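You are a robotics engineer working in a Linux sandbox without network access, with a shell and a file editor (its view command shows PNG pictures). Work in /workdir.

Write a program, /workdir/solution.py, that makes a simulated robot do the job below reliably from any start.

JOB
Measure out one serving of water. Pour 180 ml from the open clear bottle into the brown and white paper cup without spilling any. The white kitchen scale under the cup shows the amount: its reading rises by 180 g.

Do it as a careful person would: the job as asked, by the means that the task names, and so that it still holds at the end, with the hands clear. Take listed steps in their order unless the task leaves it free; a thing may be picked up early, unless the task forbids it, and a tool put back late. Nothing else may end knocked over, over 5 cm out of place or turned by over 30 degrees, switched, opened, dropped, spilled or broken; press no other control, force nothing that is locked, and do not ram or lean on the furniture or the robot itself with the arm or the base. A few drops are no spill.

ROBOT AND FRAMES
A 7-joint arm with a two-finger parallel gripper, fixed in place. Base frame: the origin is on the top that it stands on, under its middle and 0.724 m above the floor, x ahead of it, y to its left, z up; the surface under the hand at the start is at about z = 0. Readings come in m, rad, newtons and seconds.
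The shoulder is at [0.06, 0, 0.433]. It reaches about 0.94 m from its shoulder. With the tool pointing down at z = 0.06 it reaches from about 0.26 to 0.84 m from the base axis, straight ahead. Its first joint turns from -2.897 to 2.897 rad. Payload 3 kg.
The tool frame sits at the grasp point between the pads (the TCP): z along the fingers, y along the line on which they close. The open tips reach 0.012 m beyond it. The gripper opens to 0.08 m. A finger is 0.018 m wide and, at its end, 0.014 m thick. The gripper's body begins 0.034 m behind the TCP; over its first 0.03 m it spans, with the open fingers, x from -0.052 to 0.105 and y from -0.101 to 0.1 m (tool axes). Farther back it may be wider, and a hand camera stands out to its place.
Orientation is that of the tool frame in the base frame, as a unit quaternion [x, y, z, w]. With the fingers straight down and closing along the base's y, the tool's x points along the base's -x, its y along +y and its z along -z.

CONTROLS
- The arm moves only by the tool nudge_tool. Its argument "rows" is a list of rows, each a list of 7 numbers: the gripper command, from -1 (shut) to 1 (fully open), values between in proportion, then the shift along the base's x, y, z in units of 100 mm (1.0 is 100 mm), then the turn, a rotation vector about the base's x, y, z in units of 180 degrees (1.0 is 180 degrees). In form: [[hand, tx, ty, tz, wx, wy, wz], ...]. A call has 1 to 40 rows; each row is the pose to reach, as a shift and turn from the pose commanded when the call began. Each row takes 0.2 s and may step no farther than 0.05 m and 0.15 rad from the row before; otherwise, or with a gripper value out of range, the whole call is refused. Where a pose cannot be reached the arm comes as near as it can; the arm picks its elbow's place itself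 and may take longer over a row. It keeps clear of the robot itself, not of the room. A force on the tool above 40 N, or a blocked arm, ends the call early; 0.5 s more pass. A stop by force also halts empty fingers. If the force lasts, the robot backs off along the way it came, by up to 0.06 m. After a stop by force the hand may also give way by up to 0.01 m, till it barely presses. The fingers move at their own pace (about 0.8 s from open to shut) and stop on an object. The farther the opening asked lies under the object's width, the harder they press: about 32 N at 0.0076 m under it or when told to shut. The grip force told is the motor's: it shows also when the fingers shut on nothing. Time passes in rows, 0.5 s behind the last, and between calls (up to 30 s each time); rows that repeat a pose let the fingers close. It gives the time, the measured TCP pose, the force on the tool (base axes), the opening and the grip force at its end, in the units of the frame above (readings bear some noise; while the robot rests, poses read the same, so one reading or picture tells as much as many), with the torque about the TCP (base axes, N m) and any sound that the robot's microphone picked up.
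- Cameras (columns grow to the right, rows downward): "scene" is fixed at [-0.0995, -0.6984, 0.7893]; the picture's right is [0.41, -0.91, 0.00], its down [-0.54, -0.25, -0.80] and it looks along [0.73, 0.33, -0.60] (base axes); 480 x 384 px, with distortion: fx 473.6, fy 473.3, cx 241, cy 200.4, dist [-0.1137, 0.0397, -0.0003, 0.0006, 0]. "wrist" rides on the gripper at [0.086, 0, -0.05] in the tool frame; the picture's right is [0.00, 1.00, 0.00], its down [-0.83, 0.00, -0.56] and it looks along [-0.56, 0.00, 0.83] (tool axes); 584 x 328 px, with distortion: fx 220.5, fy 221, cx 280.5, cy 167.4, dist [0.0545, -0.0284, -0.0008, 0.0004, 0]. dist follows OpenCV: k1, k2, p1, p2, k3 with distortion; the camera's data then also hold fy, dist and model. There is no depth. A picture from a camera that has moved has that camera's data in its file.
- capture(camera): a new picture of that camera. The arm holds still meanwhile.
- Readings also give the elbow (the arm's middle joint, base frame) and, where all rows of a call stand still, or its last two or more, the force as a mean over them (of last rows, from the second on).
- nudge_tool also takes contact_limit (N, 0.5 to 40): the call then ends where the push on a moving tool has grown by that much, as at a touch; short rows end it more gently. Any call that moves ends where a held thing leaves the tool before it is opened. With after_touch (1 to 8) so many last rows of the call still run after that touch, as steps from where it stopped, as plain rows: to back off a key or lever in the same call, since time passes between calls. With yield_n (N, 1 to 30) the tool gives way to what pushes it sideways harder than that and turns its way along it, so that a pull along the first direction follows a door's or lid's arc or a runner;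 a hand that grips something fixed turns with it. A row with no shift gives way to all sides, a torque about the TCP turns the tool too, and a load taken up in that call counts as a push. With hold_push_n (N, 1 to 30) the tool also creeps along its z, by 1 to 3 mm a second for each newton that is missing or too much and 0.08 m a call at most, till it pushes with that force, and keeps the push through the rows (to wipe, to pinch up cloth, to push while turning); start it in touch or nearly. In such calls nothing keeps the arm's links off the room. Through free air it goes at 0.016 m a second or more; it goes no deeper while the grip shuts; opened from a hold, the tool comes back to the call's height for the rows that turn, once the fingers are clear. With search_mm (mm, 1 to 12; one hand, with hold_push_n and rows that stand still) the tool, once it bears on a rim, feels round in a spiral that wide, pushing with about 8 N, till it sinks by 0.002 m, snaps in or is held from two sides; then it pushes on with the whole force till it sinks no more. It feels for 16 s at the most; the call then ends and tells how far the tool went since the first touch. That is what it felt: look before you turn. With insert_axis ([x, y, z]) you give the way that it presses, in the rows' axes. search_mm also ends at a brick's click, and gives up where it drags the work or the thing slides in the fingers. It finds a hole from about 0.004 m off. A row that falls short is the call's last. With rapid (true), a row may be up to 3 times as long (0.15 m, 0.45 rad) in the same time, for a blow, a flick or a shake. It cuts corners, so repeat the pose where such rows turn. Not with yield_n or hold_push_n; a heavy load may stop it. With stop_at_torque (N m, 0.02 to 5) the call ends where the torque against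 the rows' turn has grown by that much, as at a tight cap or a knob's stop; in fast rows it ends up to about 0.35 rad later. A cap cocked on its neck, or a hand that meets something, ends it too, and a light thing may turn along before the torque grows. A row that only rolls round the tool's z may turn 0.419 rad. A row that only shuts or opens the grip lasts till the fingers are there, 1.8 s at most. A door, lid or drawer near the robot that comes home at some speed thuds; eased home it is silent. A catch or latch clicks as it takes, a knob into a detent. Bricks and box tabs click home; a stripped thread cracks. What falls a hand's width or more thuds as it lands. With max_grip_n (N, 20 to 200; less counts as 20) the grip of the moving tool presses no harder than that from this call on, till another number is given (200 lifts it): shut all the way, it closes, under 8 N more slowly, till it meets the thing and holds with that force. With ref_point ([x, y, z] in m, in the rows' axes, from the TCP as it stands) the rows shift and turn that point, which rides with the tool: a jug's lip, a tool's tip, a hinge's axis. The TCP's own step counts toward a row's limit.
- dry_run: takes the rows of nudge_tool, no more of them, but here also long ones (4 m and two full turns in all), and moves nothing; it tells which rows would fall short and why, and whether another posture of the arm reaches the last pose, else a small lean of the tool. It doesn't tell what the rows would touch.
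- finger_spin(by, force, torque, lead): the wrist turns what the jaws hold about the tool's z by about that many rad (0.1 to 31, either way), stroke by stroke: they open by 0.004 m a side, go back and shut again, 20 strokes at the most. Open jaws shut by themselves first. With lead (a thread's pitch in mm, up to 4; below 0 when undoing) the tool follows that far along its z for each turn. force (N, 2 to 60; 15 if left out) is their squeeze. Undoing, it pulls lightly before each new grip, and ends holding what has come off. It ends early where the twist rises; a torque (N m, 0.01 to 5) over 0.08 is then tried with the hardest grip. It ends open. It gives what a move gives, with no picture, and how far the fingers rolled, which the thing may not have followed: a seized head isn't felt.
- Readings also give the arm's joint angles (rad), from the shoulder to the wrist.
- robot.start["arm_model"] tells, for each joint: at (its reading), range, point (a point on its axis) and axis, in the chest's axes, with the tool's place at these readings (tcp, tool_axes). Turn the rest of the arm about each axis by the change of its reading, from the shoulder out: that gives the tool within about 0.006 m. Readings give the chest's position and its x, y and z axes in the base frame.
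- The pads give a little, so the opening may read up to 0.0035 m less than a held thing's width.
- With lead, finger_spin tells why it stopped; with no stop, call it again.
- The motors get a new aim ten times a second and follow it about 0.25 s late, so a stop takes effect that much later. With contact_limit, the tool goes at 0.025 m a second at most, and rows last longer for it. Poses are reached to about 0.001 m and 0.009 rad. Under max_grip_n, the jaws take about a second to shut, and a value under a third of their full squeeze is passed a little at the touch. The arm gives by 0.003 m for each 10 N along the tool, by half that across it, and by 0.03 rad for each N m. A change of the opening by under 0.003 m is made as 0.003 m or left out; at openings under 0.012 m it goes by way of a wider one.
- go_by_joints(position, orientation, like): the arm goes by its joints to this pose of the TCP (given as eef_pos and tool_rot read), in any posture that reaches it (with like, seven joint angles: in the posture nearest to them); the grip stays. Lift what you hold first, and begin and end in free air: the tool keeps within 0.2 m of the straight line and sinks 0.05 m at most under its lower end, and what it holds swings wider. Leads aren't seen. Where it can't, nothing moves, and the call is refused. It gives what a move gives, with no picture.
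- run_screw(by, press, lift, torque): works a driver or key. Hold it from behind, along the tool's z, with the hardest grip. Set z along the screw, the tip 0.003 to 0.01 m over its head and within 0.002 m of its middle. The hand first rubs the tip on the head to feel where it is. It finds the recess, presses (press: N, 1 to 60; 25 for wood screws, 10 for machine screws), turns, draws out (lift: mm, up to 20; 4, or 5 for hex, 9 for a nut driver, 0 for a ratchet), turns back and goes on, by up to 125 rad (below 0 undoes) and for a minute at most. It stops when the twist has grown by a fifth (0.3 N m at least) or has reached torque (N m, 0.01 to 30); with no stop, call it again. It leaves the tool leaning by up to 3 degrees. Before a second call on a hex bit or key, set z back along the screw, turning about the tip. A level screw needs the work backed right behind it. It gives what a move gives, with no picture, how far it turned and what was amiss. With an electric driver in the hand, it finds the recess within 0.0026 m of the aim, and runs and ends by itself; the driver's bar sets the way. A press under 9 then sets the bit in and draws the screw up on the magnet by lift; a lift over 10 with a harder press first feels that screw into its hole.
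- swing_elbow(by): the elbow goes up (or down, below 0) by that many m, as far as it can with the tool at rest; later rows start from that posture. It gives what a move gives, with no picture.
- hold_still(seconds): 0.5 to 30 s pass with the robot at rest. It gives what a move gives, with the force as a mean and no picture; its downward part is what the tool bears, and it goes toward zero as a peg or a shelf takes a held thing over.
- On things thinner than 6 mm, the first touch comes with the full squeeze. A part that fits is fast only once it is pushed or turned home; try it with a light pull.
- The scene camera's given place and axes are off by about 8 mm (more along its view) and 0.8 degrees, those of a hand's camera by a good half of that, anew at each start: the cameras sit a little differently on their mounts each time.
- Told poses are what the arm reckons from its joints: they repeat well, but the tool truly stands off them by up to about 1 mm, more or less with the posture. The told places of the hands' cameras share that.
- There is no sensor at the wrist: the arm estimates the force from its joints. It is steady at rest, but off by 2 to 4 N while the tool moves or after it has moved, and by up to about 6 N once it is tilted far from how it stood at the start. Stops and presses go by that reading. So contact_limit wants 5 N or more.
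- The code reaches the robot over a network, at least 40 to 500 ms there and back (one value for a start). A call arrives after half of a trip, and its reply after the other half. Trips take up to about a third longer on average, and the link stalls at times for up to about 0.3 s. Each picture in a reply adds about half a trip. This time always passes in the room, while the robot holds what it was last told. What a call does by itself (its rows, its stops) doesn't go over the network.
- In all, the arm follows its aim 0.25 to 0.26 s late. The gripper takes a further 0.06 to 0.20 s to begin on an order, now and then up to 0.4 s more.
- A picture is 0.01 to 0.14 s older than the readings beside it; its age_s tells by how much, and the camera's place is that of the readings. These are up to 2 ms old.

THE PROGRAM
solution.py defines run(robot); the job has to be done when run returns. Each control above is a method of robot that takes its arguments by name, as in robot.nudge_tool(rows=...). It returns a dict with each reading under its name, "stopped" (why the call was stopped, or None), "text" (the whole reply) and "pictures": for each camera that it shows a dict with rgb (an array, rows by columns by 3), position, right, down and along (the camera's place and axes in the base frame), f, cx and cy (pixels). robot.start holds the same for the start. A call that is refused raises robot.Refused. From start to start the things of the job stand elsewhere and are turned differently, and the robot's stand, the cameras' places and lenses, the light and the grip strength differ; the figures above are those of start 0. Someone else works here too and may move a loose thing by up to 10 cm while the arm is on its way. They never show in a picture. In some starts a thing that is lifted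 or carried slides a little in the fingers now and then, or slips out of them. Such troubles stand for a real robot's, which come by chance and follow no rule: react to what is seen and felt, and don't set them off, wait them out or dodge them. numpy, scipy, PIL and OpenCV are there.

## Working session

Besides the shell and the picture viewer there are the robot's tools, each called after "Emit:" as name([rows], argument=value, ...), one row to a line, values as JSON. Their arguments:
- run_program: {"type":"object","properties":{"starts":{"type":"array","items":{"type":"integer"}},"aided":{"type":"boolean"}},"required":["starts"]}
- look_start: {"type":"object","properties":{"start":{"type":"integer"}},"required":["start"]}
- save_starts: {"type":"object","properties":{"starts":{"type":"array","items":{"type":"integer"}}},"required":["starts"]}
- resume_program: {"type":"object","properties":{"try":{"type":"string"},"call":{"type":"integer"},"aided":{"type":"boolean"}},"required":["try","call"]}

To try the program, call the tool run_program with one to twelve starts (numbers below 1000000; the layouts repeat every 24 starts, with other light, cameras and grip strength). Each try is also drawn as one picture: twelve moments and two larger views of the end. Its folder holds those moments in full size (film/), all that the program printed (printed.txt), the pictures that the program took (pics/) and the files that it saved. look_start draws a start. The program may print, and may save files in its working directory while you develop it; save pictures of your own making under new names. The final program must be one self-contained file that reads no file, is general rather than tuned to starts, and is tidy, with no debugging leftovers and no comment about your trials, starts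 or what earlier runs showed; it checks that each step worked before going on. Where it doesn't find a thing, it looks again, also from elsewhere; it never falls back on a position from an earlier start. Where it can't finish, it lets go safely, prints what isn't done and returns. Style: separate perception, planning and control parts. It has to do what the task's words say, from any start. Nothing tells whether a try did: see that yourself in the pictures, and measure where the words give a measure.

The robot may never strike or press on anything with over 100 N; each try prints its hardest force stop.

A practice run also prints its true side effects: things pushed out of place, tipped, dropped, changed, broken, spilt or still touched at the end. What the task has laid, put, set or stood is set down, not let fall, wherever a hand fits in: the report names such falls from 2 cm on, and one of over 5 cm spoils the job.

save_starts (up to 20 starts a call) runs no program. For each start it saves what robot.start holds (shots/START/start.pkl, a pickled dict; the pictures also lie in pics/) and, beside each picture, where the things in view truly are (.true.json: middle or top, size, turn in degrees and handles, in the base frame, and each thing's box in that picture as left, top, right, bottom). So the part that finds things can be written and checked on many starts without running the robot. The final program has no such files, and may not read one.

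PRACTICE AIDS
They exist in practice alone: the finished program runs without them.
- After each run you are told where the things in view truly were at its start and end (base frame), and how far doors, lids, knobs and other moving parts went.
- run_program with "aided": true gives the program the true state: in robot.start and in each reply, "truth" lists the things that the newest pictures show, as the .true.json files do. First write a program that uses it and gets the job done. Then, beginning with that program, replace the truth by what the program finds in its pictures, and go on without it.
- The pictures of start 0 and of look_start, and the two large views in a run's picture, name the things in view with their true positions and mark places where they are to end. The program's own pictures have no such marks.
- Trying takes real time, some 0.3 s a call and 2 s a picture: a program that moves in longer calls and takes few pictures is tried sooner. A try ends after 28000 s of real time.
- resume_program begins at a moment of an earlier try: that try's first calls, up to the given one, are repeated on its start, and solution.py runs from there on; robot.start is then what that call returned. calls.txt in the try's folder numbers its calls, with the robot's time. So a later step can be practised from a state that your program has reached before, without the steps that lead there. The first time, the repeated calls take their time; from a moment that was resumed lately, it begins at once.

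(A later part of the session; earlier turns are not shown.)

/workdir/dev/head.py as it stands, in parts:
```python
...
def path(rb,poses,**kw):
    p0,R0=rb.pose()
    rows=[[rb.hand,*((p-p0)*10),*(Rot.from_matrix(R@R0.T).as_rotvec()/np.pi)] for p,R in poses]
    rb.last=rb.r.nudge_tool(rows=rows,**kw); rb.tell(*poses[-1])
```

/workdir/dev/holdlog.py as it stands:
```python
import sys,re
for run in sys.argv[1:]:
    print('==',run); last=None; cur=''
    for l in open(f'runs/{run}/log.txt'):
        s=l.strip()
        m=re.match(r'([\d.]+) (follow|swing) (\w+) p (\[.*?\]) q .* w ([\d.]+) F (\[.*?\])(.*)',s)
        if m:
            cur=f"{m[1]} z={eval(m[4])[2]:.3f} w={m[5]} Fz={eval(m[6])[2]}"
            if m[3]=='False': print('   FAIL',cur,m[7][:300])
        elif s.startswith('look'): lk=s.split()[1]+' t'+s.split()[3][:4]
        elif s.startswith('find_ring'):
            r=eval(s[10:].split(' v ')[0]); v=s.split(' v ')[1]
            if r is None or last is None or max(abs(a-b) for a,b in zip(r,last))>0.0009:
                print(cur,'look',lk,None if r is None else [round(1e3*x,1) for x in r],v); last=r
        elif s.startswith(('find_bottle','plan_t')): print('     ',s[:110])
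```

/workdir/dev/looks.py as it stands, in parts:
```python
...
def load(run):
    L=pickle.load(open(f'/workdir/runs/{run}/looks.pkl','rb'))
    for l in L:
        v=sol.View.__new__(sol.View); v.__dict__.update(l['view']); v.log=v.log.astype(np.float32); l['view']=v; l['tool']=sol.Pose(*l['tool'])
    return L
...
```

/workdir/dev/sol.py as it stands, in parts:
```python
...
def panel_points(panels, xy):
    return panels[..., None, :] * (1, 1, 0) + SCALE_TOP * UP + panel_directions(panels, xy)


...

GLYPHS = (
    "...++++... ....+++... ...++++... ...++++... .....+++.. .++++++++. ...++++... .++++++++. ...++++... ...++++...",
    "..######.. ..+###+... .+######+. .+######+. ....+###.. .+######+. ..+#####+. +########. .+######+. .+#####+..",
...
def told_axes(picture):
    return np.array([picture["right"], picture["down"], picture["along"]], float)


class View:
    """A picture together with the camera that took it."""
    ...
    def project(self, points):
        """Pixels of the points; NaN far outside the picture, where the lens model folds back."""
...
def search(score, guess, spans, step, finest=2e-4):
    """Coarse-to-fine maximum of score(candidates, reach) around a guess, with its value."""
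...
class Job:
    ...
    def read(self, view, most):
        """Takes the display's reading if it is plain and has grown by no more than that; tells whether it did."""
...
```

```bash
cd /workdir; python3 dev/holdlog.py 018_start245 018_start247 018_start250 018_start263 | grep -v "find_bottle None\|plan_tipping" | cut -c1-170
```

```text
== 018_start245
      find_bottle [0.344, -0.369, 0.0] v 0.76
      find_bottle [0.345, -0.368, 0.0] v 0.89
19.9 z=0.119 w=0.0799 Fz=-0.2 look 3 t0.0 [81.0, -0.9, 42.2] 0.79
22.5 z=0.119 w=0.0799 Fz=-0.9 look 4 t0.0 [81.1, -0.5, 2.5] 0.71
25.0 z=0.119 w=0.0598 Fz=-0.4 look 5 t0.0 [80.6, -0.4, 4.2] 0.68
   FAIL 28.4 z=0.181 w=0.0432 Fz=-4.9  g 34.2 stopped in row 4: the held thing left the tool; the commanded pose is now the measured one time: 28.4
28.4 z=0.181 w=0.0432 Fz=-4.9 look 7 t0.0 None 0.01
28.4 z=0.181 w=0.0432 Fz=-4.9 look 7 t0.0 [32.0, 0.0, 3.6] 0.64
38.1 z=0.167 w=0.0799 Fz=-1.1 look 12 t0.0 [34.7, -1.1, -2.8] 0.66
40.0 z=0.168 w=0.0799 Fz=0.2 look 13 t0.0 [33.2, 0.1, 40.1] 0.68
      find_bottle [0.3443, -0.3622, 0.0] v 0.87
      find_bottle [0.345, -0.364, 0.0] v 0.72
      find_bottle [0.345, -0.363, 0.0] v 0.87
64.5 z=0.118 w=0.0799 Fz=-0.8 look 17 t0.0 [81.8, -0.9, 41.6] 0.78
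67.1 z=0.119 w=0.0799 Fz=-1.3 look 18 t0.0 [81.1, 0.5, 2.1] 0.69
70.1 z=0.119 w=0.0607 Fz=1.6 look 19 t0.0 [80.6, -0.5, 3.6] 0.67
72.3 z=0.133 w=0.0578 Fz=-3.9 look 20 t0.0 [79.6, -0.5, 3.9] 0.68
75.0 z=0.259 w=0.0588 Fz=-3.4 look 21 t0.0 [75.3, -0.1, 7.4] 0.67
142.6 z=0.264 w=0.0586 Fz=-2.2 look 60 t0.0 [75.6, -0.4, 12.0] 0.68
   FAIL 151.7 z=0.125 w=0.0586 Fz=0.8  g 31.0 stopped in row 5: the force on the tool changed by as much as was asked; the commanded pose now lies on the row's line, as f
160.2 z=0.125 w=0.0797 Fz=-0.2 look 64 t0.0 [74.4, 0.2, 24.2] 0.61
162.0 z=0.122 w=0.0797 Fz=-0.8 look 65 t0.0 [77.6, -0.1, 41.6] 0.77
      find_bottle [0.3481, -0.373, 0.0] v 0.84
== 018_start247
      find_bottle [0.605, 0.035, 0.0] v 0.48
      find_bottle [0.602, 0.031, 0.0] v 0.8
22.8 z=0.116 w=0.0799 Fz=1.7 look 4 t0.0 [83.5, -1.4, 45.6] 0.76
25.1 z=0.117 w=0.0799 Fz=3.5 look 5 t0.0 [83.2, -0.8, 2.3] 0.64
27.4 z=0.117 w=0.0594 Fz=7.1 look 6 t0.0 [82.9, 0.2, 4.2] 0.65
29.4 z=0.133 w=0.059 Fz=4.5 look 7 t0.0 None 0.09
29.4 z=0.133 w=0.059 Fz=4.5 look 7 t0.0 [66.4, -0.8, 2.9] 0.57
37.7 z=0.133 w=0.0799 Fz=2.4 look 13 t0.0 [67.2, 1.5, -3.8] 0.58
39.4 z=0.133 w=0.0799 Fz=3.2 look 14 t0.0 [65.1, 1.4, 46.2] 0.63
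      find_bottle [0.5974, 0.0303, 0.0] v 0.78
      find_bottle [0.6, 0.035, 0.0] v 0.53
      find_bottle [0.596, 0.031, 0.0] v 0.77
63.3 z=0.116 w=0.0799 Fz=2.9 look 18 t0.0 [83.7, 0.0, 45.9] 0.76
65.5 z=0.116 w=0.0799 Fz=3.3 look 19 t0.0 [83.7, -0.5, 0.9] 0.67
67.8 z=0.116 w=0.0612 Fz=3.4 look 20 t0.0 [83.4, -0.4, 1.9] 0.66
78.0 z=0.260 w=0.0583 Fz=-2.6 look 23 t28.0 [77.8, -1.5, 0.6] 0.41
78.0 z=0.260 w=0.0583 Fz=-2.6 look 23 t28.0 [76.5, 0.4, 5.9] 0.64
123.0 z=0.158 w=0.058 Fz=0.6 look 64 t85.5 [75.3, 0.8, 1.9] 0.58
153.8 z=0.184 w=0.058 Fz=3.3 look 80 t0.0 [75.4, 0.2, 8.4] 0.64
165.3 z=0.125 w=0.0799 Fz=3.2 look 83 t0.0 [74.5, 0.1, 20.7] 0.65
166.6 z=0.123 w=0.0799 Fz=2.0 look 84 t0.0 [75.8, 1.4, 42.2] 0.72
      find_bottle [0.6071, 0.0301, 0.0] v 0.76
== 018_start250
      find_bottle [0.37, -0.275, 0.0] v 0.57
      find_bottle [0.368, -0.276, 0.0] v 0.9
18.2 z=0.118 w=0.08 Fz=0.7 look 2 t0.0 [81.9, -0.2, 42.1] 0.8
20.8 z=0.118 w=0.08 Fz=-0.1 look 3 t0.0 [82.2, 0.2, 1.6] 0.7
23.2 z=0.118 w=0.0602 Fz=0.2 look 4 t0.0 [81.9, 0.0, 4.2] 0.69
25.6 z=0.133 w=0.0599 Fz=-3.2 look 5 t0.0 None 0.11
25.6 z=0.133 w=0.0599 Fz=-3.2 look 5 t0.0 [70.2, 0.4, 3.9] 0.64
36.4 z=0.272 w=0.0616 Fz=-2.9 look 7 t28.0 [70.0, -0.2, 1.3] 0.65
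45.4 z=0.144 w=0.0593 Fz=-3.5 look 9 t66.0 [64.7, 1.2, 3.8] 0.6
79.2 z=0.168 w=0.0589 Fz=-1.6 look 36 t93.3 [63.7, 1.9, 4.4] 0.54
108.3 z=0.275 w=0.0588 Fz=-0.2 look 48 t0.0 [57.9, 2.0, -0.5] 0.61
108.3 z=0.275 w=0.0588 Fz=-0.2 look 48 t0.0 [57.0, 2.5, 0.8] 0.62
129.4 z=0.142 w=0.0799 Fz=0.7 look 53 t0.0 [57.4, -8.5, -1.8] 0.65
134.7 z=0.143 w=0.0799 Fz=1.2 look 54 t0.0 [56.8, -5.1, -2.0] 0.65
140.1 z=0.143 w=0.0799 Fz=1.4 look 55 t0.0 [56.6, -2.9, -2.1] 0.64
141.8 z=0.143 w=0.0799 Fz=1.9 look 56 t0.0 [57.1, 0.2, 41.2] 0.72
      find_bottle [0.3772, -0.271, 0.0] v 0.87
== 018_start263
      find_bottle [0.358, -0.439, 0.0] v 0.72
      find_bottle [0.358, -0.437, 0.0] v 0.83
17.7 z=0.114 w=0.0801 Fz=3.2 look 2 t0.0 [86.0, -0.5, 43.6] 0.79
20.0 z=0.113 w=0.0801 Fz=3.6 look 3 t0.0 [86.4, -0.2, 2.3] 0.69
22.3 z=0.114 w=0.0594 Fz=2.7 look 4 t0.0 [84.9, -0.2, 5.2] 0.68
24.5 z=0.129 w=0.0594 Fz=0.0 look 5 t0.0 None 0.08
24.5 z=0.129 w=0.0594 Fz=0.0 look 5 t0.0 [69.9, 0.8, 5.4] 0.64
32.8 z=0.129 w=0.0801 Fz=1.5 look 11 t0.0 [71.4, -1.8, 1.5] 0.64
34.3 z=0.129 w=0.0801 Fz=2.9 look 12 t0.0 [70.8, -0.6, 42.2] 0.73
      find_bottle [0.3599, -0.4335, 0.0] v 0.87
      find_bottle [0.358, -0.435, 0.0] v 0.71
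      find_bottle [0.359, -0.434, 0.0] v 0.85
58.4 z=0.114 w=0.0801 Fz=3.6 look 16 t0.0 [85.6, -0.9, 43.8] 0.78
60.7 z=0.113 w=0.0801 Fz=2.6 look 17 t0.0 [86.3, -0.4, 1.2] 0.68
63.0 z=0.114 w=0.0591 Fz=2.7 look 18 t0.0 [85.8, -0.1, 4.4] 0.67
67.0 z=0.254 w=0.0585 Fz=-0.9 look 20 t0.0 [85.5, -0.4, 5.6] 0.7
73.1 z=0.258 w=0.0585 Fz=-0.3 look 21 t28.0 [84.2, -0.5, 5.8] 0.71
157.8 z=0.116 w=0.0801 Fz=2.8 look 77 t0.0 [84.0, 0.1, 40.7] 0.77
      find_bottle [0.3598, -0.4339, 0.0] v 0.81
```

```bash
cd /workdir; python3 - <<'E'
import ast,re,collections
s=open('dev/sol.py').read(); t=ast.parse(s)
names=set()
for n in ast.walk(t):
    if isinstance(n,(ast.FunctionDef,ast.ClassDef)): names.add(n.name)
    if isinstance(n,ast.Name) and isinstance(n.ctx,ast.Store): names.add(n.id)
    if isinstance(n,ast.Attribute) and isinstance(n.ctx,ast.Store): names.add(n.attr)
    if isinstance(n,ast.alias): names.add(n.asname or n.name)
print([n for n in names if len(re.findall(r'\b'+n+r'\b',s))<2])
print([l for l in s.splitlines() if re.search(r'open\(|pickle|truth|start \d|trial|debug',l)])
E
grep -n "#" dev/sol.py | cut -c1-150; sed -n '/^# ---.* control/,/^class Hand/p' dev/sol.py
```

```text
['run']
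[]
17:# Shapes of the things. The scale's parts are given from the middle of its display.
30:# Shapes of the robot: the left pad's face and the hand's body as (y, z) of the tool, and the stand's plate.
48:# ---------------------------------------------------------------------------------------- geometry
110:# A panel is the pose of the scale's display: x, y and yaw * LEVER, so that all three are lengths.
123:# -------------------------------------------------------------------------------------- perception
125:# Colour changes, as weights on the logarithms of red, green and blue.
134:    "..######.. ..+###+... .+######+. .+######+. ....+###.. .+######+. ..+#####+. +########. .+######+. .+#####+..",
135:    ".+##..+#+. .+####+... .###.+##+. .##+..##+. ....####.. .+#+...... .+##+.+#+. ......+#+. .##+..+##. .##+..##+.",
136:    ".##+..+##. .++.##+... .++...+##. .++...+##. ...+####.. .##+...... .##+...... ......##+. .##+..+##. +##...+##.",
137:    ".##...+##. ....##+... ......+##. ......+#+. ..+#++##.. .##++++... +##....... .....+#+.. .##+..+#+. +##...+##.",
138:    "+##....##+ ....##+... .....+##+. ....++##.. ..##..##.. .#######+. +##+###+.. .....##... ..##++##.. +##+..+##+",
139:    "+##....##+ ....##+... ....+##+.. ...+###+.. .+#+..##.. .###++###. +###++##+. ....+#+... ..+####+.. .###++###+",
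140:    "+##....##. ....##+... ...+##+... ....++##+. +#+...##.. ......+##+ +##+..+##. ...+##.... .+#+..+#+. ..#######.",
141:    ".##...+##. ....##+... ..+##+.... ......+##+ +##+++###+ .......##+ +##....##+ ...+#+.... +##....##+ ......+##.",
142:    ".##+..+#+. ....##+... .+##+..... +++....##+ +########+ .++....##+ .##+..+##. ...##+.... +##....##+ ......+#+.",
143:    ".+##..##+. ....##+... .###+..... +##+..+##. .....+##+. .##+..+##. .+#+..+#+. ...##+.... .##+..+##. .+#+.+##+.",
144:    "..+####+.. .+#######+ +########+ .+######+. ......##.. .+######+. ..######+. ..+##..... .+######+. .+#####+..",
147:# Number of digits, middle of the first digit and pitch on the display.
378:    sheet = np.array([[max(".+#".find(mark), 0) for mark in row] for row in GLYPHS], float)
400:# ---------------------------------------------------------------------------------------- planning
402:GRIP_DEPTH = 0.004      # the bottle's axis lies this far beyond the TCP
403:STAND_OFF = 0.036       # the hand comes down this far behind its grasp
404:LOOK_HEIGHT = 0.28      # the level hand passes over the bottle at this height,
405:LOOK_BACK = 0.06        # and sees its neck from this far behind
406:SWING_HEIGHT = 0.37     # the arm changes its posture at this height,
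407:SWING_REACH = 0.62      # and at least this far out
408:CARRY_LIFT = 0.14       # the carried bottle passes over the cup and what stands about
409:SIGHT_TILTS = (28, 42)  # the camera sees the cup beside the bottle
410:REST_TILT = 66          # over the cup with the display in view, but too upright to flow
412:GRAMS_PER_DEGREE = 18   # what the nearly level bottle gives for each degree more
413:FLOW_LAG = 1.0          # seconds that it takes about that
415:# The way of the bottle's mouth as it tips: height, and distance beside and behind its pouring place.
421:# Places to look from: azimuth from the cup's, reach, height and the tool's lean outwards.
424:# The same for the sweep that seeks the cup, with azimuths from where it is expected.
543:        self.ring = ring * (1, 0, 1)  # the flat pads keep it midway between them
623:# ----------------------------------------------------------------------------------------- control
627:TOLERANCE = 2           # grams that may be missing
628:SLIDE_AT_LIFT = 0.012   # after a longer slide the bottle is taken anew at once,
629:SLIDE_LIMIT = 0.018     # and after this much also later on
630:RING_AT_NECK_HOLD = np.array([0.015, 0.0, GRIP_DEPTH])  # the fingers hide the ring once they are on the neck
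734:    # Finding the things
765:    # Taking the bottle and putting it back
888:    # Pouring
966:            self.flow_tilt -= 3  # the bottle sits differently in a new grasp
# ----------------------------------------------------------------------------------------- control

OPEN, SHUT = 0.08, 0.0
ATTEMPTS = 8
TOLERANCE = 2           # grams that may be missing
SLIDE_AT_LIFT = 0.012   # after a longer slide the bottle is taken anew at once,
SLIDE_LIMIT = 0.018     # and after this much also later on
RING_AT_NECK_HOLD = np.array([0.015, 0.0, GRIP_DEPTH])  # the fingers hide the ring once they are on the neck


class Hand:
```

```bash
cd /workdir; python3 - <<'E'
p='dev/sol.py'; s=open(p).read()
a='GLYPHS = (\n'
assert s.count(a)==1
s=s.replace(a,"# The display's digits, 0 to 9.\n"+a)
open(p,'w').write(s)
E
cp dev/sol.py solution.py; cp dev/sol.py dev/sol_v5.py; python3 -c "import solution"; tail -15 solution.py; md5sum solution.py
```

```text
            self.flow()
            self.weigh(max(self.tilt - 10, REST_TILT))
        if self.left > TOLERANCE:
            self.fail_tipping("the reading was lost again and again")


def run(robot):
    job = Job(robot)
    try:
        job.do()
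    except (Unfinished, robot.Refused) as reason:
        print(f"Not done: {reason}.")
    print(f"Poured {SERVING - job.left} g of {SERVING} g.")
    if job.bottle is None:
        print("The bottle was not seen standing at the end.")
6951be44f348ad7b3652a61114f32d38  solution.py
```

Emit:
run_program(starts=[491,492,493,494,495,496,497,498,499,500,501,502])

```text
start 491: the program ran to its end; ended at 128 s after 143 calls; force stops 0; side effects: none; picture: runs/019_start491/film.png
truly, at the start (base frame, m): water bottle middle [0.422, -0.464, 0.107], turned 160.0 degrees; paper cup middle [0.659, -0.647, 0.074], turned -45.0 degrees; reversi disc middle [0.494, -0.019, 0.057], turned -163.0 degrees; reversi disc middle [0.525, -0.048, 0.057], turned -52.0 degrees; reversi disc middle [0.465, -0.045, 0.057], turned -89.0 degrees; reversi disc middle [0.496, -0.079, 0.057], turned 59.0 degrees; reversi disc middle [0.466, 0.011, 0.057], turned 12.0 degrees; reversi disc middle [0.527, 0.011, 0.057], turned 49.0 degrees; reversi disc middle [0.554, -0.021, 0.057], turned -143.0 degrees; reversi disc middle [0.434, -0.017, 0.057], turned 160.0 degrees; reversi disc middle [0.556, -0.075, 0.057], turned -69.0 degrees; reversi disc middle [0.435, -0.079, 0.057], turned 22.0 degrees; reversi disc middle [0.465, -0.106, 0.057], turned 96.0 degrees; reversi disc middle [0.527, -0.108, 0.057], turned -32.0 degrees; reversi disc middle [0.493, 0.041, 0.057], turned -62.0 degrees; reversi disc middle [0.406, -0.047, 0.057], turned -15.0 degrees
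truly, at the end (base frame, m): water bottle middle [0.42, -0.463, 0.107], turned 159.0 degrees; paper cup middle [0.659, -0.647, 0.074], turned -45.0 degrees; hand gel cap middle [0.593, -0.368, 0.081], turned -25.0 degrees; hand gel bottle middle [0.593, -0.368, 0.04], turned -25.0 degrees; tablet middle [0.682, -0.317, 0.077], turned -73.0 degrees
truly, parts that move: kitchen scale tare button slides from 0 (shut) to 2 (open) mm: -0 at the start, -0 to -0 on the way, -0 at the end; tablet power key slides from 0 (shut) to 1 (open) mm: -0 at the start, -0 to -0 on the way, -0 at the end; tablet volume plus key slides from 0 (shut) to 1 (open) mm: -0 at the start, -0 to -0 on the way, -0 at the end; bell plunger slides from 0 (shut) to 5 (open) mm: -0 at the start, -0 to -0 on the way, -0 at the end
Poured 180 g of 180 g.

start 492: the program ran to its end; ended at 120 s after 143 calls; force stops 0; side effects: none; picture: runs/019_start492/film.png
truly, at the start (base frame, m): water bottle middle [0.505, -0.481, 0.107], turned -81.0 degrees; paper cup middle [0.659, -0.647, 0.074], turned -45.0 degrees
truly, at the end (base frame, m): water bottle middle [0.505, -0.479, 0.107], turned -81.0 degrees; paper cup middle [0.659, -0.647, 0.074], turned -45.0 degrees; hand gel cap middle [0.593, -0.368, 0.081], turned -25.0 degrees; hand gel bottle middle [0.593, -0.368, 0.04], turned -25.0 degrees; tablet middle [0.682, -0.317, 0.077], turned -73.0 degrees; tablet stand middle [0.683, -0.317, 0.051], turned -73.0 degrees; reversi disc middle [0.498, -0.136, 0.057], turned 133.0 degrees; kitchen scale middle [0.647, -0.66, 0.009], turned -45.0 degrees
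truly, parts that move: kitchen scale tare button slides from 0 (shut) to 2 (open) mm: -0 at the start, -0 to -0 on the way, -0 at the end; bell plunger slides from 0 (shut) to 5 (open) mm: -0 at the start, -0 to -0 on the way, -0 at the end; tablet power key slides from 0 (shut) to 1 (open) mm: -0 at the start, -0 to -0 on the way, -0 at the end
Poured 180 g of 180 g.

start 493: the program ran to its end; ended at 151 s after 129 calls; force stops 0; side effects: none; picture: runs/019_start493/film.png
truly, at the start (base frame, m): water bottle middle [0.528, -0.52, 0.107], turned -9.0 degrees; paper cup middle [0.659, -0.647, 0.074], turned -45.0 degrees; reversi disc middle [0.496, -0.079, 0.057], turned 59.0 degrees; reversi disc middle [0.527, -0.108, 0.057], turned -32.0 degrees; reversi disc middle [0.465, -0.106, 0.057], turned 96.0 degrees; reversi disc middle [0.498, -0.136, 0.057], turned 133.0 degrees; reversi disc middle [0.525, -0.048, 0.057], turned -52.0 degrees; reversi disc middle [0.465, -0.045, 0.057], turned -89.0 degrees; reversi disc middle [0.556, -0.075, 0.057], turned -69.0 degrees; reversi disc middle [0.435, -0.079, 0.057], turned 22.0 degrees; reversi disc middle [0.494, -0.019, 0.057], turned -163.0 degrees; reversi disc middle [0.554, -0.021, 0.057], turned -143.0 degrees; reversi disc middle [0.586, -0.047, 0.057], turned -106.0 degrees; reversi disc middle [0.434, -0.017, 0.057], turned 160.0 degrees; reversi disc middle [0.406, -0.047, 0.057], turned -15.0 degrees; reversi disc middle [0.527, 0.011, 0.057], turned 49.0 degrees
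truly, at the end (base frame, m): water bottle middle [0.526, -0.519, 0.107], turned -10.0 degrees; paper cup middle [0.659, -0.647, 0.074], turned -45.0 degrees; hand gel cap middle [0.593, -0.368, 0.081], turned -25.0 degrees; hand gel bottle middle [0.593, -0.368, 0.04], turned -25.0 degrees; tablet middle [0.682, -0.317, 0.077], turned -73.0 degrees; tablet stand middle [0.683, -0.317, 0.051], turned -73.0 degrees; kitchen scale middle [0.647, -0.66, 0.009], turned -45.0 degrees
truly, parts that move: kitchen scale tare button slides from 0 (shut) to 2 (open) mm: -0 at the start, -0 to -0 on the way, -0 at the end; bell plunger slides from 0 (shut) to 5 (open) mm: -0 at the start, -0 to -0 on the way, -0 at the end; tablet power key slides from 0 (shut) to 1 (open) mm: -0 at the start, -0 to -0 on the way, -0 at the end; tablet volume plus key slides from 0 (shut) to 1 (open) mm: -0 at the start, -0 to -0 on the way, -0 at the end
Poured 179 g of 180 g.

start 494: the program ran to its end; ended at 129 s after 137 calls; force stops 0; side effects: none; picture: runs/019_start494/film.png
truly, at the start (base frame, m): water bottle middle [0.33, -0.323, 0.107], turned 138.0 degrees; paper cup middle [0.659, -0.647, 0.074], turned -45.0 degrees; hand gel cap middle [0.593, -0.368, 0.081], turned -25.0 degrees
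truly, at the end (base frame, m): water bottle middle [0.332, -0.321, 0.107], turned 138.0 degrees; paper cup middle [0.659, -0.647, 0.074], turned -45.0 degrees; hand gel cap middle [0.593, -0.368, 0.081], turned -25.0 degrees; hand gel bottle middle [0.593, -0.368, 0.04], turned -25.0 degrees; tablet middle [0.682, -0.317, 0.077], turned -73.0 degrees; reversi disc middle [0.498, -0.136, 0.057], turned 133.0 degrees; tablet stand middle [0.683, -0.317, 0.051], turned -73.0 degrees; reversi disc middle [0.465, -0.106, 0.057], turned 96.0 degrees; reversi disc middle [0.527, -0.108, 0.057], turned -32.0 degrees; reversi disc middle [0.435, -0.079, 0.057], turned 22.0 degrees; reversi disc middle [0.496, -0.079, 0.057], turned 59.0 degrees
truly, parts that move: bell plunger slides from 0 (shut) to 5 (open) mm: -0 at the start, -0 to -0 on the way, -0 at the end; kitchen scale tare button slides from 0 (shut) to 2 (open) mm: -0 at the start, -0 to -0 on the way, -0 at the end
Poured 179 g of 180 g.

start 495: the program ran to its end; ended at 130 s after 135 calls; force stops 0; side effects: none; picture: runs/019_start495/film.png
truly, at the start (base frame, m): water bottle middle [0.402, -0.499, 0.107], turned 145.0 degrees; paper cup middle [0.659, -0.647, 0.074], turned -45.0 degrees
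truly, at the end (base frame, m): water bottle middle [0.4, -0.495, 0.107], turned 147.0 degrees; paper cup middle [0.659, -0.647, 0.074], turned -45.0 degrees; hand gel cap middle [0.593, -0.368, 0.081], turned -25.0 degrees; hand gel bottle middle [0.593, -0.368, 0.04], turned -25.0 degrees; tablet middle [0.682, -0.317, 0.077], turned -73.0 degrees
truly, parts that move: kitchen scale tare button slides from 0 (shut) to 2 (open) mm: -0 at the start, -0 to -0 on the way, -0 at the end
Poured 179 g of 180 g.

start 496: the program ran to its end; ended at 144 s after 141 calls; force stops 0; side effects: none; picture: runs/019_start496/film.png
truly, at the start (base frame, m): water bottle middle [0.323, -0.416, 0.107], turned -144.0 degrees; paper cup middle [0.659, -0.647, 0.074], turned -45.0 degrees
truly, at the end (base frame, m): water bottle middle [0.323, -0.413, 0.107], turned -148.0 degrees; paper cup middle [0.659, -0.647, 0.074], turned -45.0 degrees; hand gel cap middle [0.593, -0.368, 0.081], turned -25.0 degrees; hand gel bottle middle [0.593, -0.368, 0.04], turned -25.0 degrees; tablet middle [0.682, -0.317, 0.077], turned -73.0 degrees
truly, parts that move: bell plunger slides from 0 (shut) to 5 (open) mm: -0 at the start, -0 to -0 on the way, -0 at the end; kitchen scale tare button slides from 0 (shut) to 2 (open) mm: -0 at the start, -0 to -0 on the way, -0 at the end
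Poured 181 g of 180 g.

start 497: the program ran to its end; ended at 114 s after 124 calls; force stops 0; side effects: none; picture: runs/019_start497/film.png
truly, at the start (base frame, m): water bottle middle [0.503, -0.491, 0.107], turned -129.0 degrees; paper cup middle [0.659, -0.647, 0.074], turned -45.0 degrees; reversi disc middle [0.465, -0.045, 0.057], turned -89.0 degrees; reversi disc middle [0.494, -0.019, 0.057], turned -163.0 degrees; reversi disc middle [0.434, -0.017, 0.057], turned 160.0 degrees; reversi disc middle [0.466, 0.011, 0.057], turned 12.0 degrees; reversi disc middle [0.496, -0.079, 0.057], turned 59.0 degrees; reversi disc middle [0.525, -0.048, 0.057], turned -52.0 degrees; reversi disc middle [0.435, -0.079, 0.057], turned 22.0 degrees; reversi disc middle [0.527, 0.011, 0.057], turned 49.0 degrees; reversi disc middle [0.406, -0.047, 0.057], turned -15.0 degrees; reversi disc middle [0.465, -0.106, 0.057], turned 96.0 degrees; reversi disc middle [0.493, 0.041, 0.057], turned -62.0 degrees; reversi disc middle [0.554, -0.021, 0.057], turned -143.0 degrees; reversi disc middle [0.406, 0.01, 0.057], turned 86.0 degrees; reversi disc middle [0.438, 0.045, 0.057], turned -99.0 degrees
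truly, at the end (base frame, m): water bottle middle [0.5, -0.485, 0.107], turned -134.0 degrees; paper cup middle [0.659, -0.647, 0.074], turned -45.0 degrees; hand gel cap middle [0.593, -0.368, 0.081], turned -25.0 degrees; hand gel bottle middle [0.593, -0.368, 0.04], turned -25.0 degrees; tablet middle [0.682, -0.317, 0.077], turned -73.0 degrees; tablet stand middle [0.683, -0.317, 0.051], turned -73.0 degrees; reversi disc middle [0.498, -0.136, 0.057], turned 133.0 degrees; kitchen scale middle [0.647, -0.66, 0.009], turned -45.0 degrees
truly, parts that move: kitchen scale tare button slides from 0 (shut) to 2 (open) mm: -0 at the start, -0 to -0 on the way, -0 at the end; tablet volume minus key slides from 0 (shut) to 1 (open) mm: -0 at the start, -0 to -0 on the way, -0 at the end; bell plunger slides from 0 (shut) to 5 (open) mm: -0 at the start, -0 to -0 on the way, -0 at the end; tablet power key slides from 0 (shut) to 1 (open) mm: -0 at the start, -0 to -0 on the way, -0 at the end
Poured 178 g of 180 g.

start 498: the program ran to its end; ended at 115 s after 116 calls; force stops 0; side effects: none; picture: runs/019_start498/film.png
truly, at the start (base frame, m): water bottle middle [0.519, -0.584, 0.107], turned -16.0 degrees; paper cup middle [0.659, -0.648, 0.074], turned -45.0 degrees; reversi disc middle [0.435, -0.079, 0.057], turned 22.0 degrees; reversi disc middle [0.465, -0.106, 0.057], turned 96.0 degrees; reversi disc middle [0.498, -0.137, 0.057], turned 133.0 degrees; reversi disc middle [0.406, -0.047, 0.057], turned -15.0 degrees; reversi disc middle [0.374, -0.02, 0.057], turned -126.0 degrees; reversi disc middle [0.496, -0.079, 0.057], turned 59.0 degrees; reversi disc middle [0.465, -0.045, 0.057], turned -89.0 degrees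; reversi disc middle [0.527, -0.108, 0.057], turned -32.0 degrees; reversi disc middle [0.434, -0.017, 0.057], turned 160.0 degrees; reversi disc middle [0.347, 0.01, 0.057], turned 123.0 degrees; reversi disc middle [0.406, 0.01, 0.057], turned 86.0 degrees
truly, at the end (base frame, m): water bottle middle [0.519, -0.582, 0.107], turned -17.0 degrees; paper cup middle [0.659, -0.648, 0.074], turned -45.0 degrees; hand gel cap middle [0.592, -0.369, 0.081], turned -25.0 degrees; hand gel bottle middle [0.592, -0.369, 0.04], turned -25.0 degrees; kitchen scale middle [0.646, -0.66, 0.009], turned -45.0 degrees; tablet middle [0.682, -0.317, 0.077], turned -73.0 degrees; kitchen scale tare button middle [0.624, -0.76, 0.019], slid to -0.0 (shut 0.0, open 0.002); tablet stand middle [0.683, -0.317, 0.051], turned -73.0 degrees
truly, parts that move: kitchen scale tare button slides from 0 (shut) to 2 (open) mm: -0 at the start, -0 to -0 on the way, -0 at the end; bell plunger slides from 0 (shut) to 5 (open) mm: -0 at the start, -0 to -0 on the way, -0 at the end
Poured 178 g of 180 g.

start 499: the program ran to its end; ended at 122 s after 129 calls; force stops 0; side effects: none; picture: runs/019_start499/film.png
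truly, at the start (base frame, m): water bottle middle [0.471, -0.375, 0.107], turned -22.0 degrees; paper cup middle [0.659, -0.647, 0.074], turned -45.0 degrees; reversi disc middle [0.498, -0.136, 0.057], turned 133.0 degrees; reversi disc middle [0.527, -0.108, 0.057], turned -32.0 degrees; reversi disc middle [0.496, -0.079, 0.057], turned 59.0 degrees; reversi disc middle [0.465, -0.106, 0.057], turned 96.0 degrees; reversi disc middle [0.556, -0.075, 0.057], turned -69.0 degrees; reversi disc middle [0.525, -0.048, 0.057], turned -52.0 degrees; reversi disc middle [0.435, -0.079, 0.057], turned 22.0 degrees; reversi disc middle [0.465, -0.045, 0.057], turned -89.0 degrees; reversi disc middle [0.494, -0.019, 0.057], turned -163.0 degrees; reversi disc middle [0.586, -0.047, 0.057], turned -106.0 degrees; reversi disc middle [0.554, -0.021, 0.057], turned -143.0 degrees; reversi disc middle [0.406, -0.047, 0.057], turned -15.0 degrees; reversi disc middle [0.434, -0.017, 0.057], turned 160.0 degrees; reversi disc middle [0.527, 0.011, 0.057], turned 49.0 degrees
truly, at the end (base frame, m): water bottle middle [0.471, -0.371, 0.107], turned -25.0 degrees; paper cup middle [0.659, -0.647, 0.074], turned -45.0 degrees; hand gel cap middle [0.593, -0.368, 0.081], turned -25.0 degrees; hand gel bottle middle [0.593, -0.368, 0.04], turned -25.0 degrees; tablet middle [0.682, -0.317, 0.077], turned -73.0 degrees; reversi disc middle [0.527, -0.108, 0.057], turned -32.0 degrees; tablet stand middle [0.683, -0.317, 0.051], turned -73.0 degrees; reversi disc middle [0.435, -0.079, 0.057], turned 22.0 degrees; reversi disc middle [0.496, -0.079, 0.057], turned 59.0 degrees; reversi disc middle [0.556, -0.075, 0.057], turned -69.0 degrees; reversi disc middle [0.465,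 -0.045, 0.057], turned -89.0 degrees; reversi disc middle [0.525, -0.048, 0.057], turned -52.0 degrees; reversi disc middle [0.406, -0.047, 0.057], turned -15.0 degrees
truly, parts that move: kitchen scale tare button slides from 0 (shut) to 2 (open) mm: -0 at the start, -0 to -0 on the way, -0 at the end; bell plunger slides from 0 (shut) to 5 (open) mm: -0 at the start, -0 to -0 on the way, -0 at the end
Poured 179 g of 180 g.

start 500: the program ran to its end; ended at 115 s after 120 calls; force stops 0; side effects: none; picture: runs/019_start500/film.png
truly, at the start (base frame, m): water bottle middle [0.74, 0.057, 0.107], turned -4.0 degrees; paper cup middle [0.974, 0.008, 0.074], turned 0.0 degrees
truly, at the end (base frame, m): water bottle middle [0.739, 0.058, 0.107], turned -4.0 degrees; paper cup middle [0.974, 0.008, 0.074], turned 0.0 degrees; hand gel cap middle [0.73, 0.158, 0.081], turned 20.0 degrees; hand gel bottle middle [0.73, 0.158, 0.04], turned 20.0 degrees; tablet middle [0.756, 0.258, 0.077], turned -28.0 degrees; tablet stand middle [0.757, 0.259, 0.051], turned -28.0 degrees; reversi disc middle [0.499, 0.255, 0.057], turned 178.0 degrees; reversi disc middle [0.499, 0.296, 0.057], turned 13.0 degrees; reversi disc middle [0.454, 0.254, 0.057], turned 141.0 degrees
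truly, parts that move: bell plunger slides from 0 (shut) to 5 (open) mm: -0 at the start, -0 to -0 on the way, -0 at the end; tablet volume minus key slides from 0 (shut) to 1 (open) mm: -0 at the start, -0 to -0 on the way, -0 at the end; kitchen scale tare button slides from 0 (shut) to 2 (open) mm: -0 at the start, -0 to -0 on the way, -0 at the end; tablet power key slides from 0 (shut) to 1 (open) mm: -0 at the start, -0 to -0 on the way, -0 at the end; tablet volume plus key slides from 0 (shut) to 1 (open) mm: -0 at the start, -0 to -0 on the way, -0 at the end
Poured 179 g of 180 g.

start 501: the program ran to its end; ended at 120 s after 143 calls; force stops 0; side effects: none; picture: runs/019_start501/film.png
truly, at the start (base frame, m): water bottle middle [0.383, -0.52, 0.107], turned 170.0 degrees; paper cup middle [0.659, -0.648, 0.074], turned -45.0 degrees
truly, at the end (base frame, m): water bottle middle [0.384, -0.52, 0.107], turned 172.0 degrees; paper cup middle [0.659, -0.648, 0.074], turned -45.0 degrees; hand gel cap middle [0.592, -0.369, 0.081], turned -25.0 degrees; hand gel bottle middle [0.592, -0.369, 0.04], turned -25.0 degrees
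truly, parts that move: kitchen scale tare button slides from 0 (shut) to 2 (open) mm: -0 at the start, -0 to -0 on the way, -0 at the end
Poured 180 g of 180 g.

start 502: the program ran to its end; ended at 127 s after 145 calls; force stops 0; side effects: none; picture: runs/019_start502/film.png
truly, at the start (base frame, m): water bottle middle [0.748, 0.079, 0.107], turned 96.0 degrees; paper cup middle [0.974, 0.008, 0.074], turned 0.0 degrees
truly, at the end (base frame, m): water bottle middle [0.746, 0.08, 0.107], turned 96.0 degrees; paper cup middle [0.974, 0.008, 0.074], turned 0.0 degrees; hand gel cap middle [0.73, 0.158, 0.081], turned 20.0 degrees; hand gel bottle middle [0.73, 0.158, 0.04], turned 20.0 degrees; tablet middle [0.756, 0.258, 0.077], turned -28.0 degrees; tablet stand middle [0.757, 0.259, 0.051], turned -28.0 degrees; reversi disc middle [0.499, 0.255, 0.057], turned 178.0 degrees; reversi disc middle [0.499, 0.296, 0.057], turned 13.0 degrees; reversi disc middle [0.454, 0.254, 0.057], turned 141.0 degrees
truly, parts that move: bell plunger slides from 0 (shut) to 5 (open) mm: -0 at the start, -0 to -0 on the way, -0 at the end; tablet volume minus key slides from 0 (shut) to 1 (open) mm: -0 at the start, -0 to -0 on the way, -0 at the end; kitchen scale tare button slides from 0 (shut) to 2 (open) mm: -0 at the start, -0 to -0 on the way, -0 at the end; tablet power key slides from 0 (shut) to 1 (open) mm: -0 at the start, -0 to -0 on the way, -0 at the end; tablet volume plus key slides from 0 (shut) to 1 (open) mm: -0 at the start, -0 to -0 on the way, -0 at the end
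Poured 180 g of 180 g.
```

```bash
cd /workdir; ls runs/019_start491 runs/019_start491/film; ls runs/019_start491/pics | tail -5; ls runs/019_start491/pics | wc -l; f=$(ls runs/019_start491/pics/*.json | tail -1); cat $f
```

```text
runs/019_start491:
calls.txt
film
film.png
pics
printed.txt
solution.py

runs/019_start491/film:
00_0s.png
01_19s.png
02_31s.png
03_42s.png
04_53s.png
05_63s.png
06_68s.png
07_79s.png
08_90s.png
09_104s.png
10_118s.png
11_128s.png
156_wrist.png
158_wrist.json
158_wrist.png
162_wrist.json
162_wrist.png
132
{"position": [0.3746, -0.3596, 0.3672], "right": [-0.9211, -0.3892, 0.0022], "down": [-0.2214, 0.5193, -0.8254], "along": [0.3201, -0.7608, -0.5645], "f": 220.5, "cx": 280.5, "cy": 167.4, "fy": 221.0, "dist": [0.0545, -0.0284, -0.0008, 0.0004, 0], "model": "radial", "age_s": 0.028}
```

```bash
cd /workdir; cat > dev/verify.py <<'E'
import sys,glob,json,numpy as np,cv2
sys.path.insert(0,'dev'); import sol
from PIL import Image
tiles=[]
for run in sys.argv[1:]:
    fs=sorted(glob.glob(f'runs/{run}/pics/*_wrist.png'))
    cams=[json.load(open(f[:-3]+'json')) for f in fs]
    rolled=[i for i,c in enumerate(cams) if abs(c['right'][2])>0.83]
    row=[]
    for i in (rolled[0],rolled[-1],len(fs)-1):
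        c=cams[i]; im=np.array(Image.open(fs[i]).convert('RGB')); c['rgb']=im
        v=sol.View(c,np.array(c['position']),sol.told_axes(c))
        far=abs(np.arctan2(c['position'][1],c['position'][0]))<0.4
        panel=np.array([0.974,0.008-0.104,0]) if far else np.array([0.5855,-0.7215,-0.0393])
        xs,ys=np.meshgrid(np.linspace(-0.05,0.05,150),np.linspace(0.028,-0.028,84))
        px=v.project(sol.panel_points(panel,np.c_[xs.ravel(),ys.ravel()])).reshape(84,150,2)
        row.append(cv2.remap(im,np.nan_to_num(px,nan=-9).astype(np.float32),None,cv2.INTER_CUBIC))
    top=np.hstack(row); last=cv2.resize(np.array(Image.open(fs[-1]).convert('RGB')),(450,253))
    t=np.ascontiguousarray(np.vstack([top,last])); cv2.putText(t,run,(4,104),0,0.55,(255,0,255),1); tiles.append(t)
while len(tiles)%4: tiles.append(tiles[0]*0)
Image.fromarray(np.vstack([np.hstack(tiles[i:i+4]) for i in range(0,len(tiles),4)])).save('dev/m.png')
E
python3 dev/verify.py $(cd runs; ls -d 019_*)
```

```text
(no output)
```

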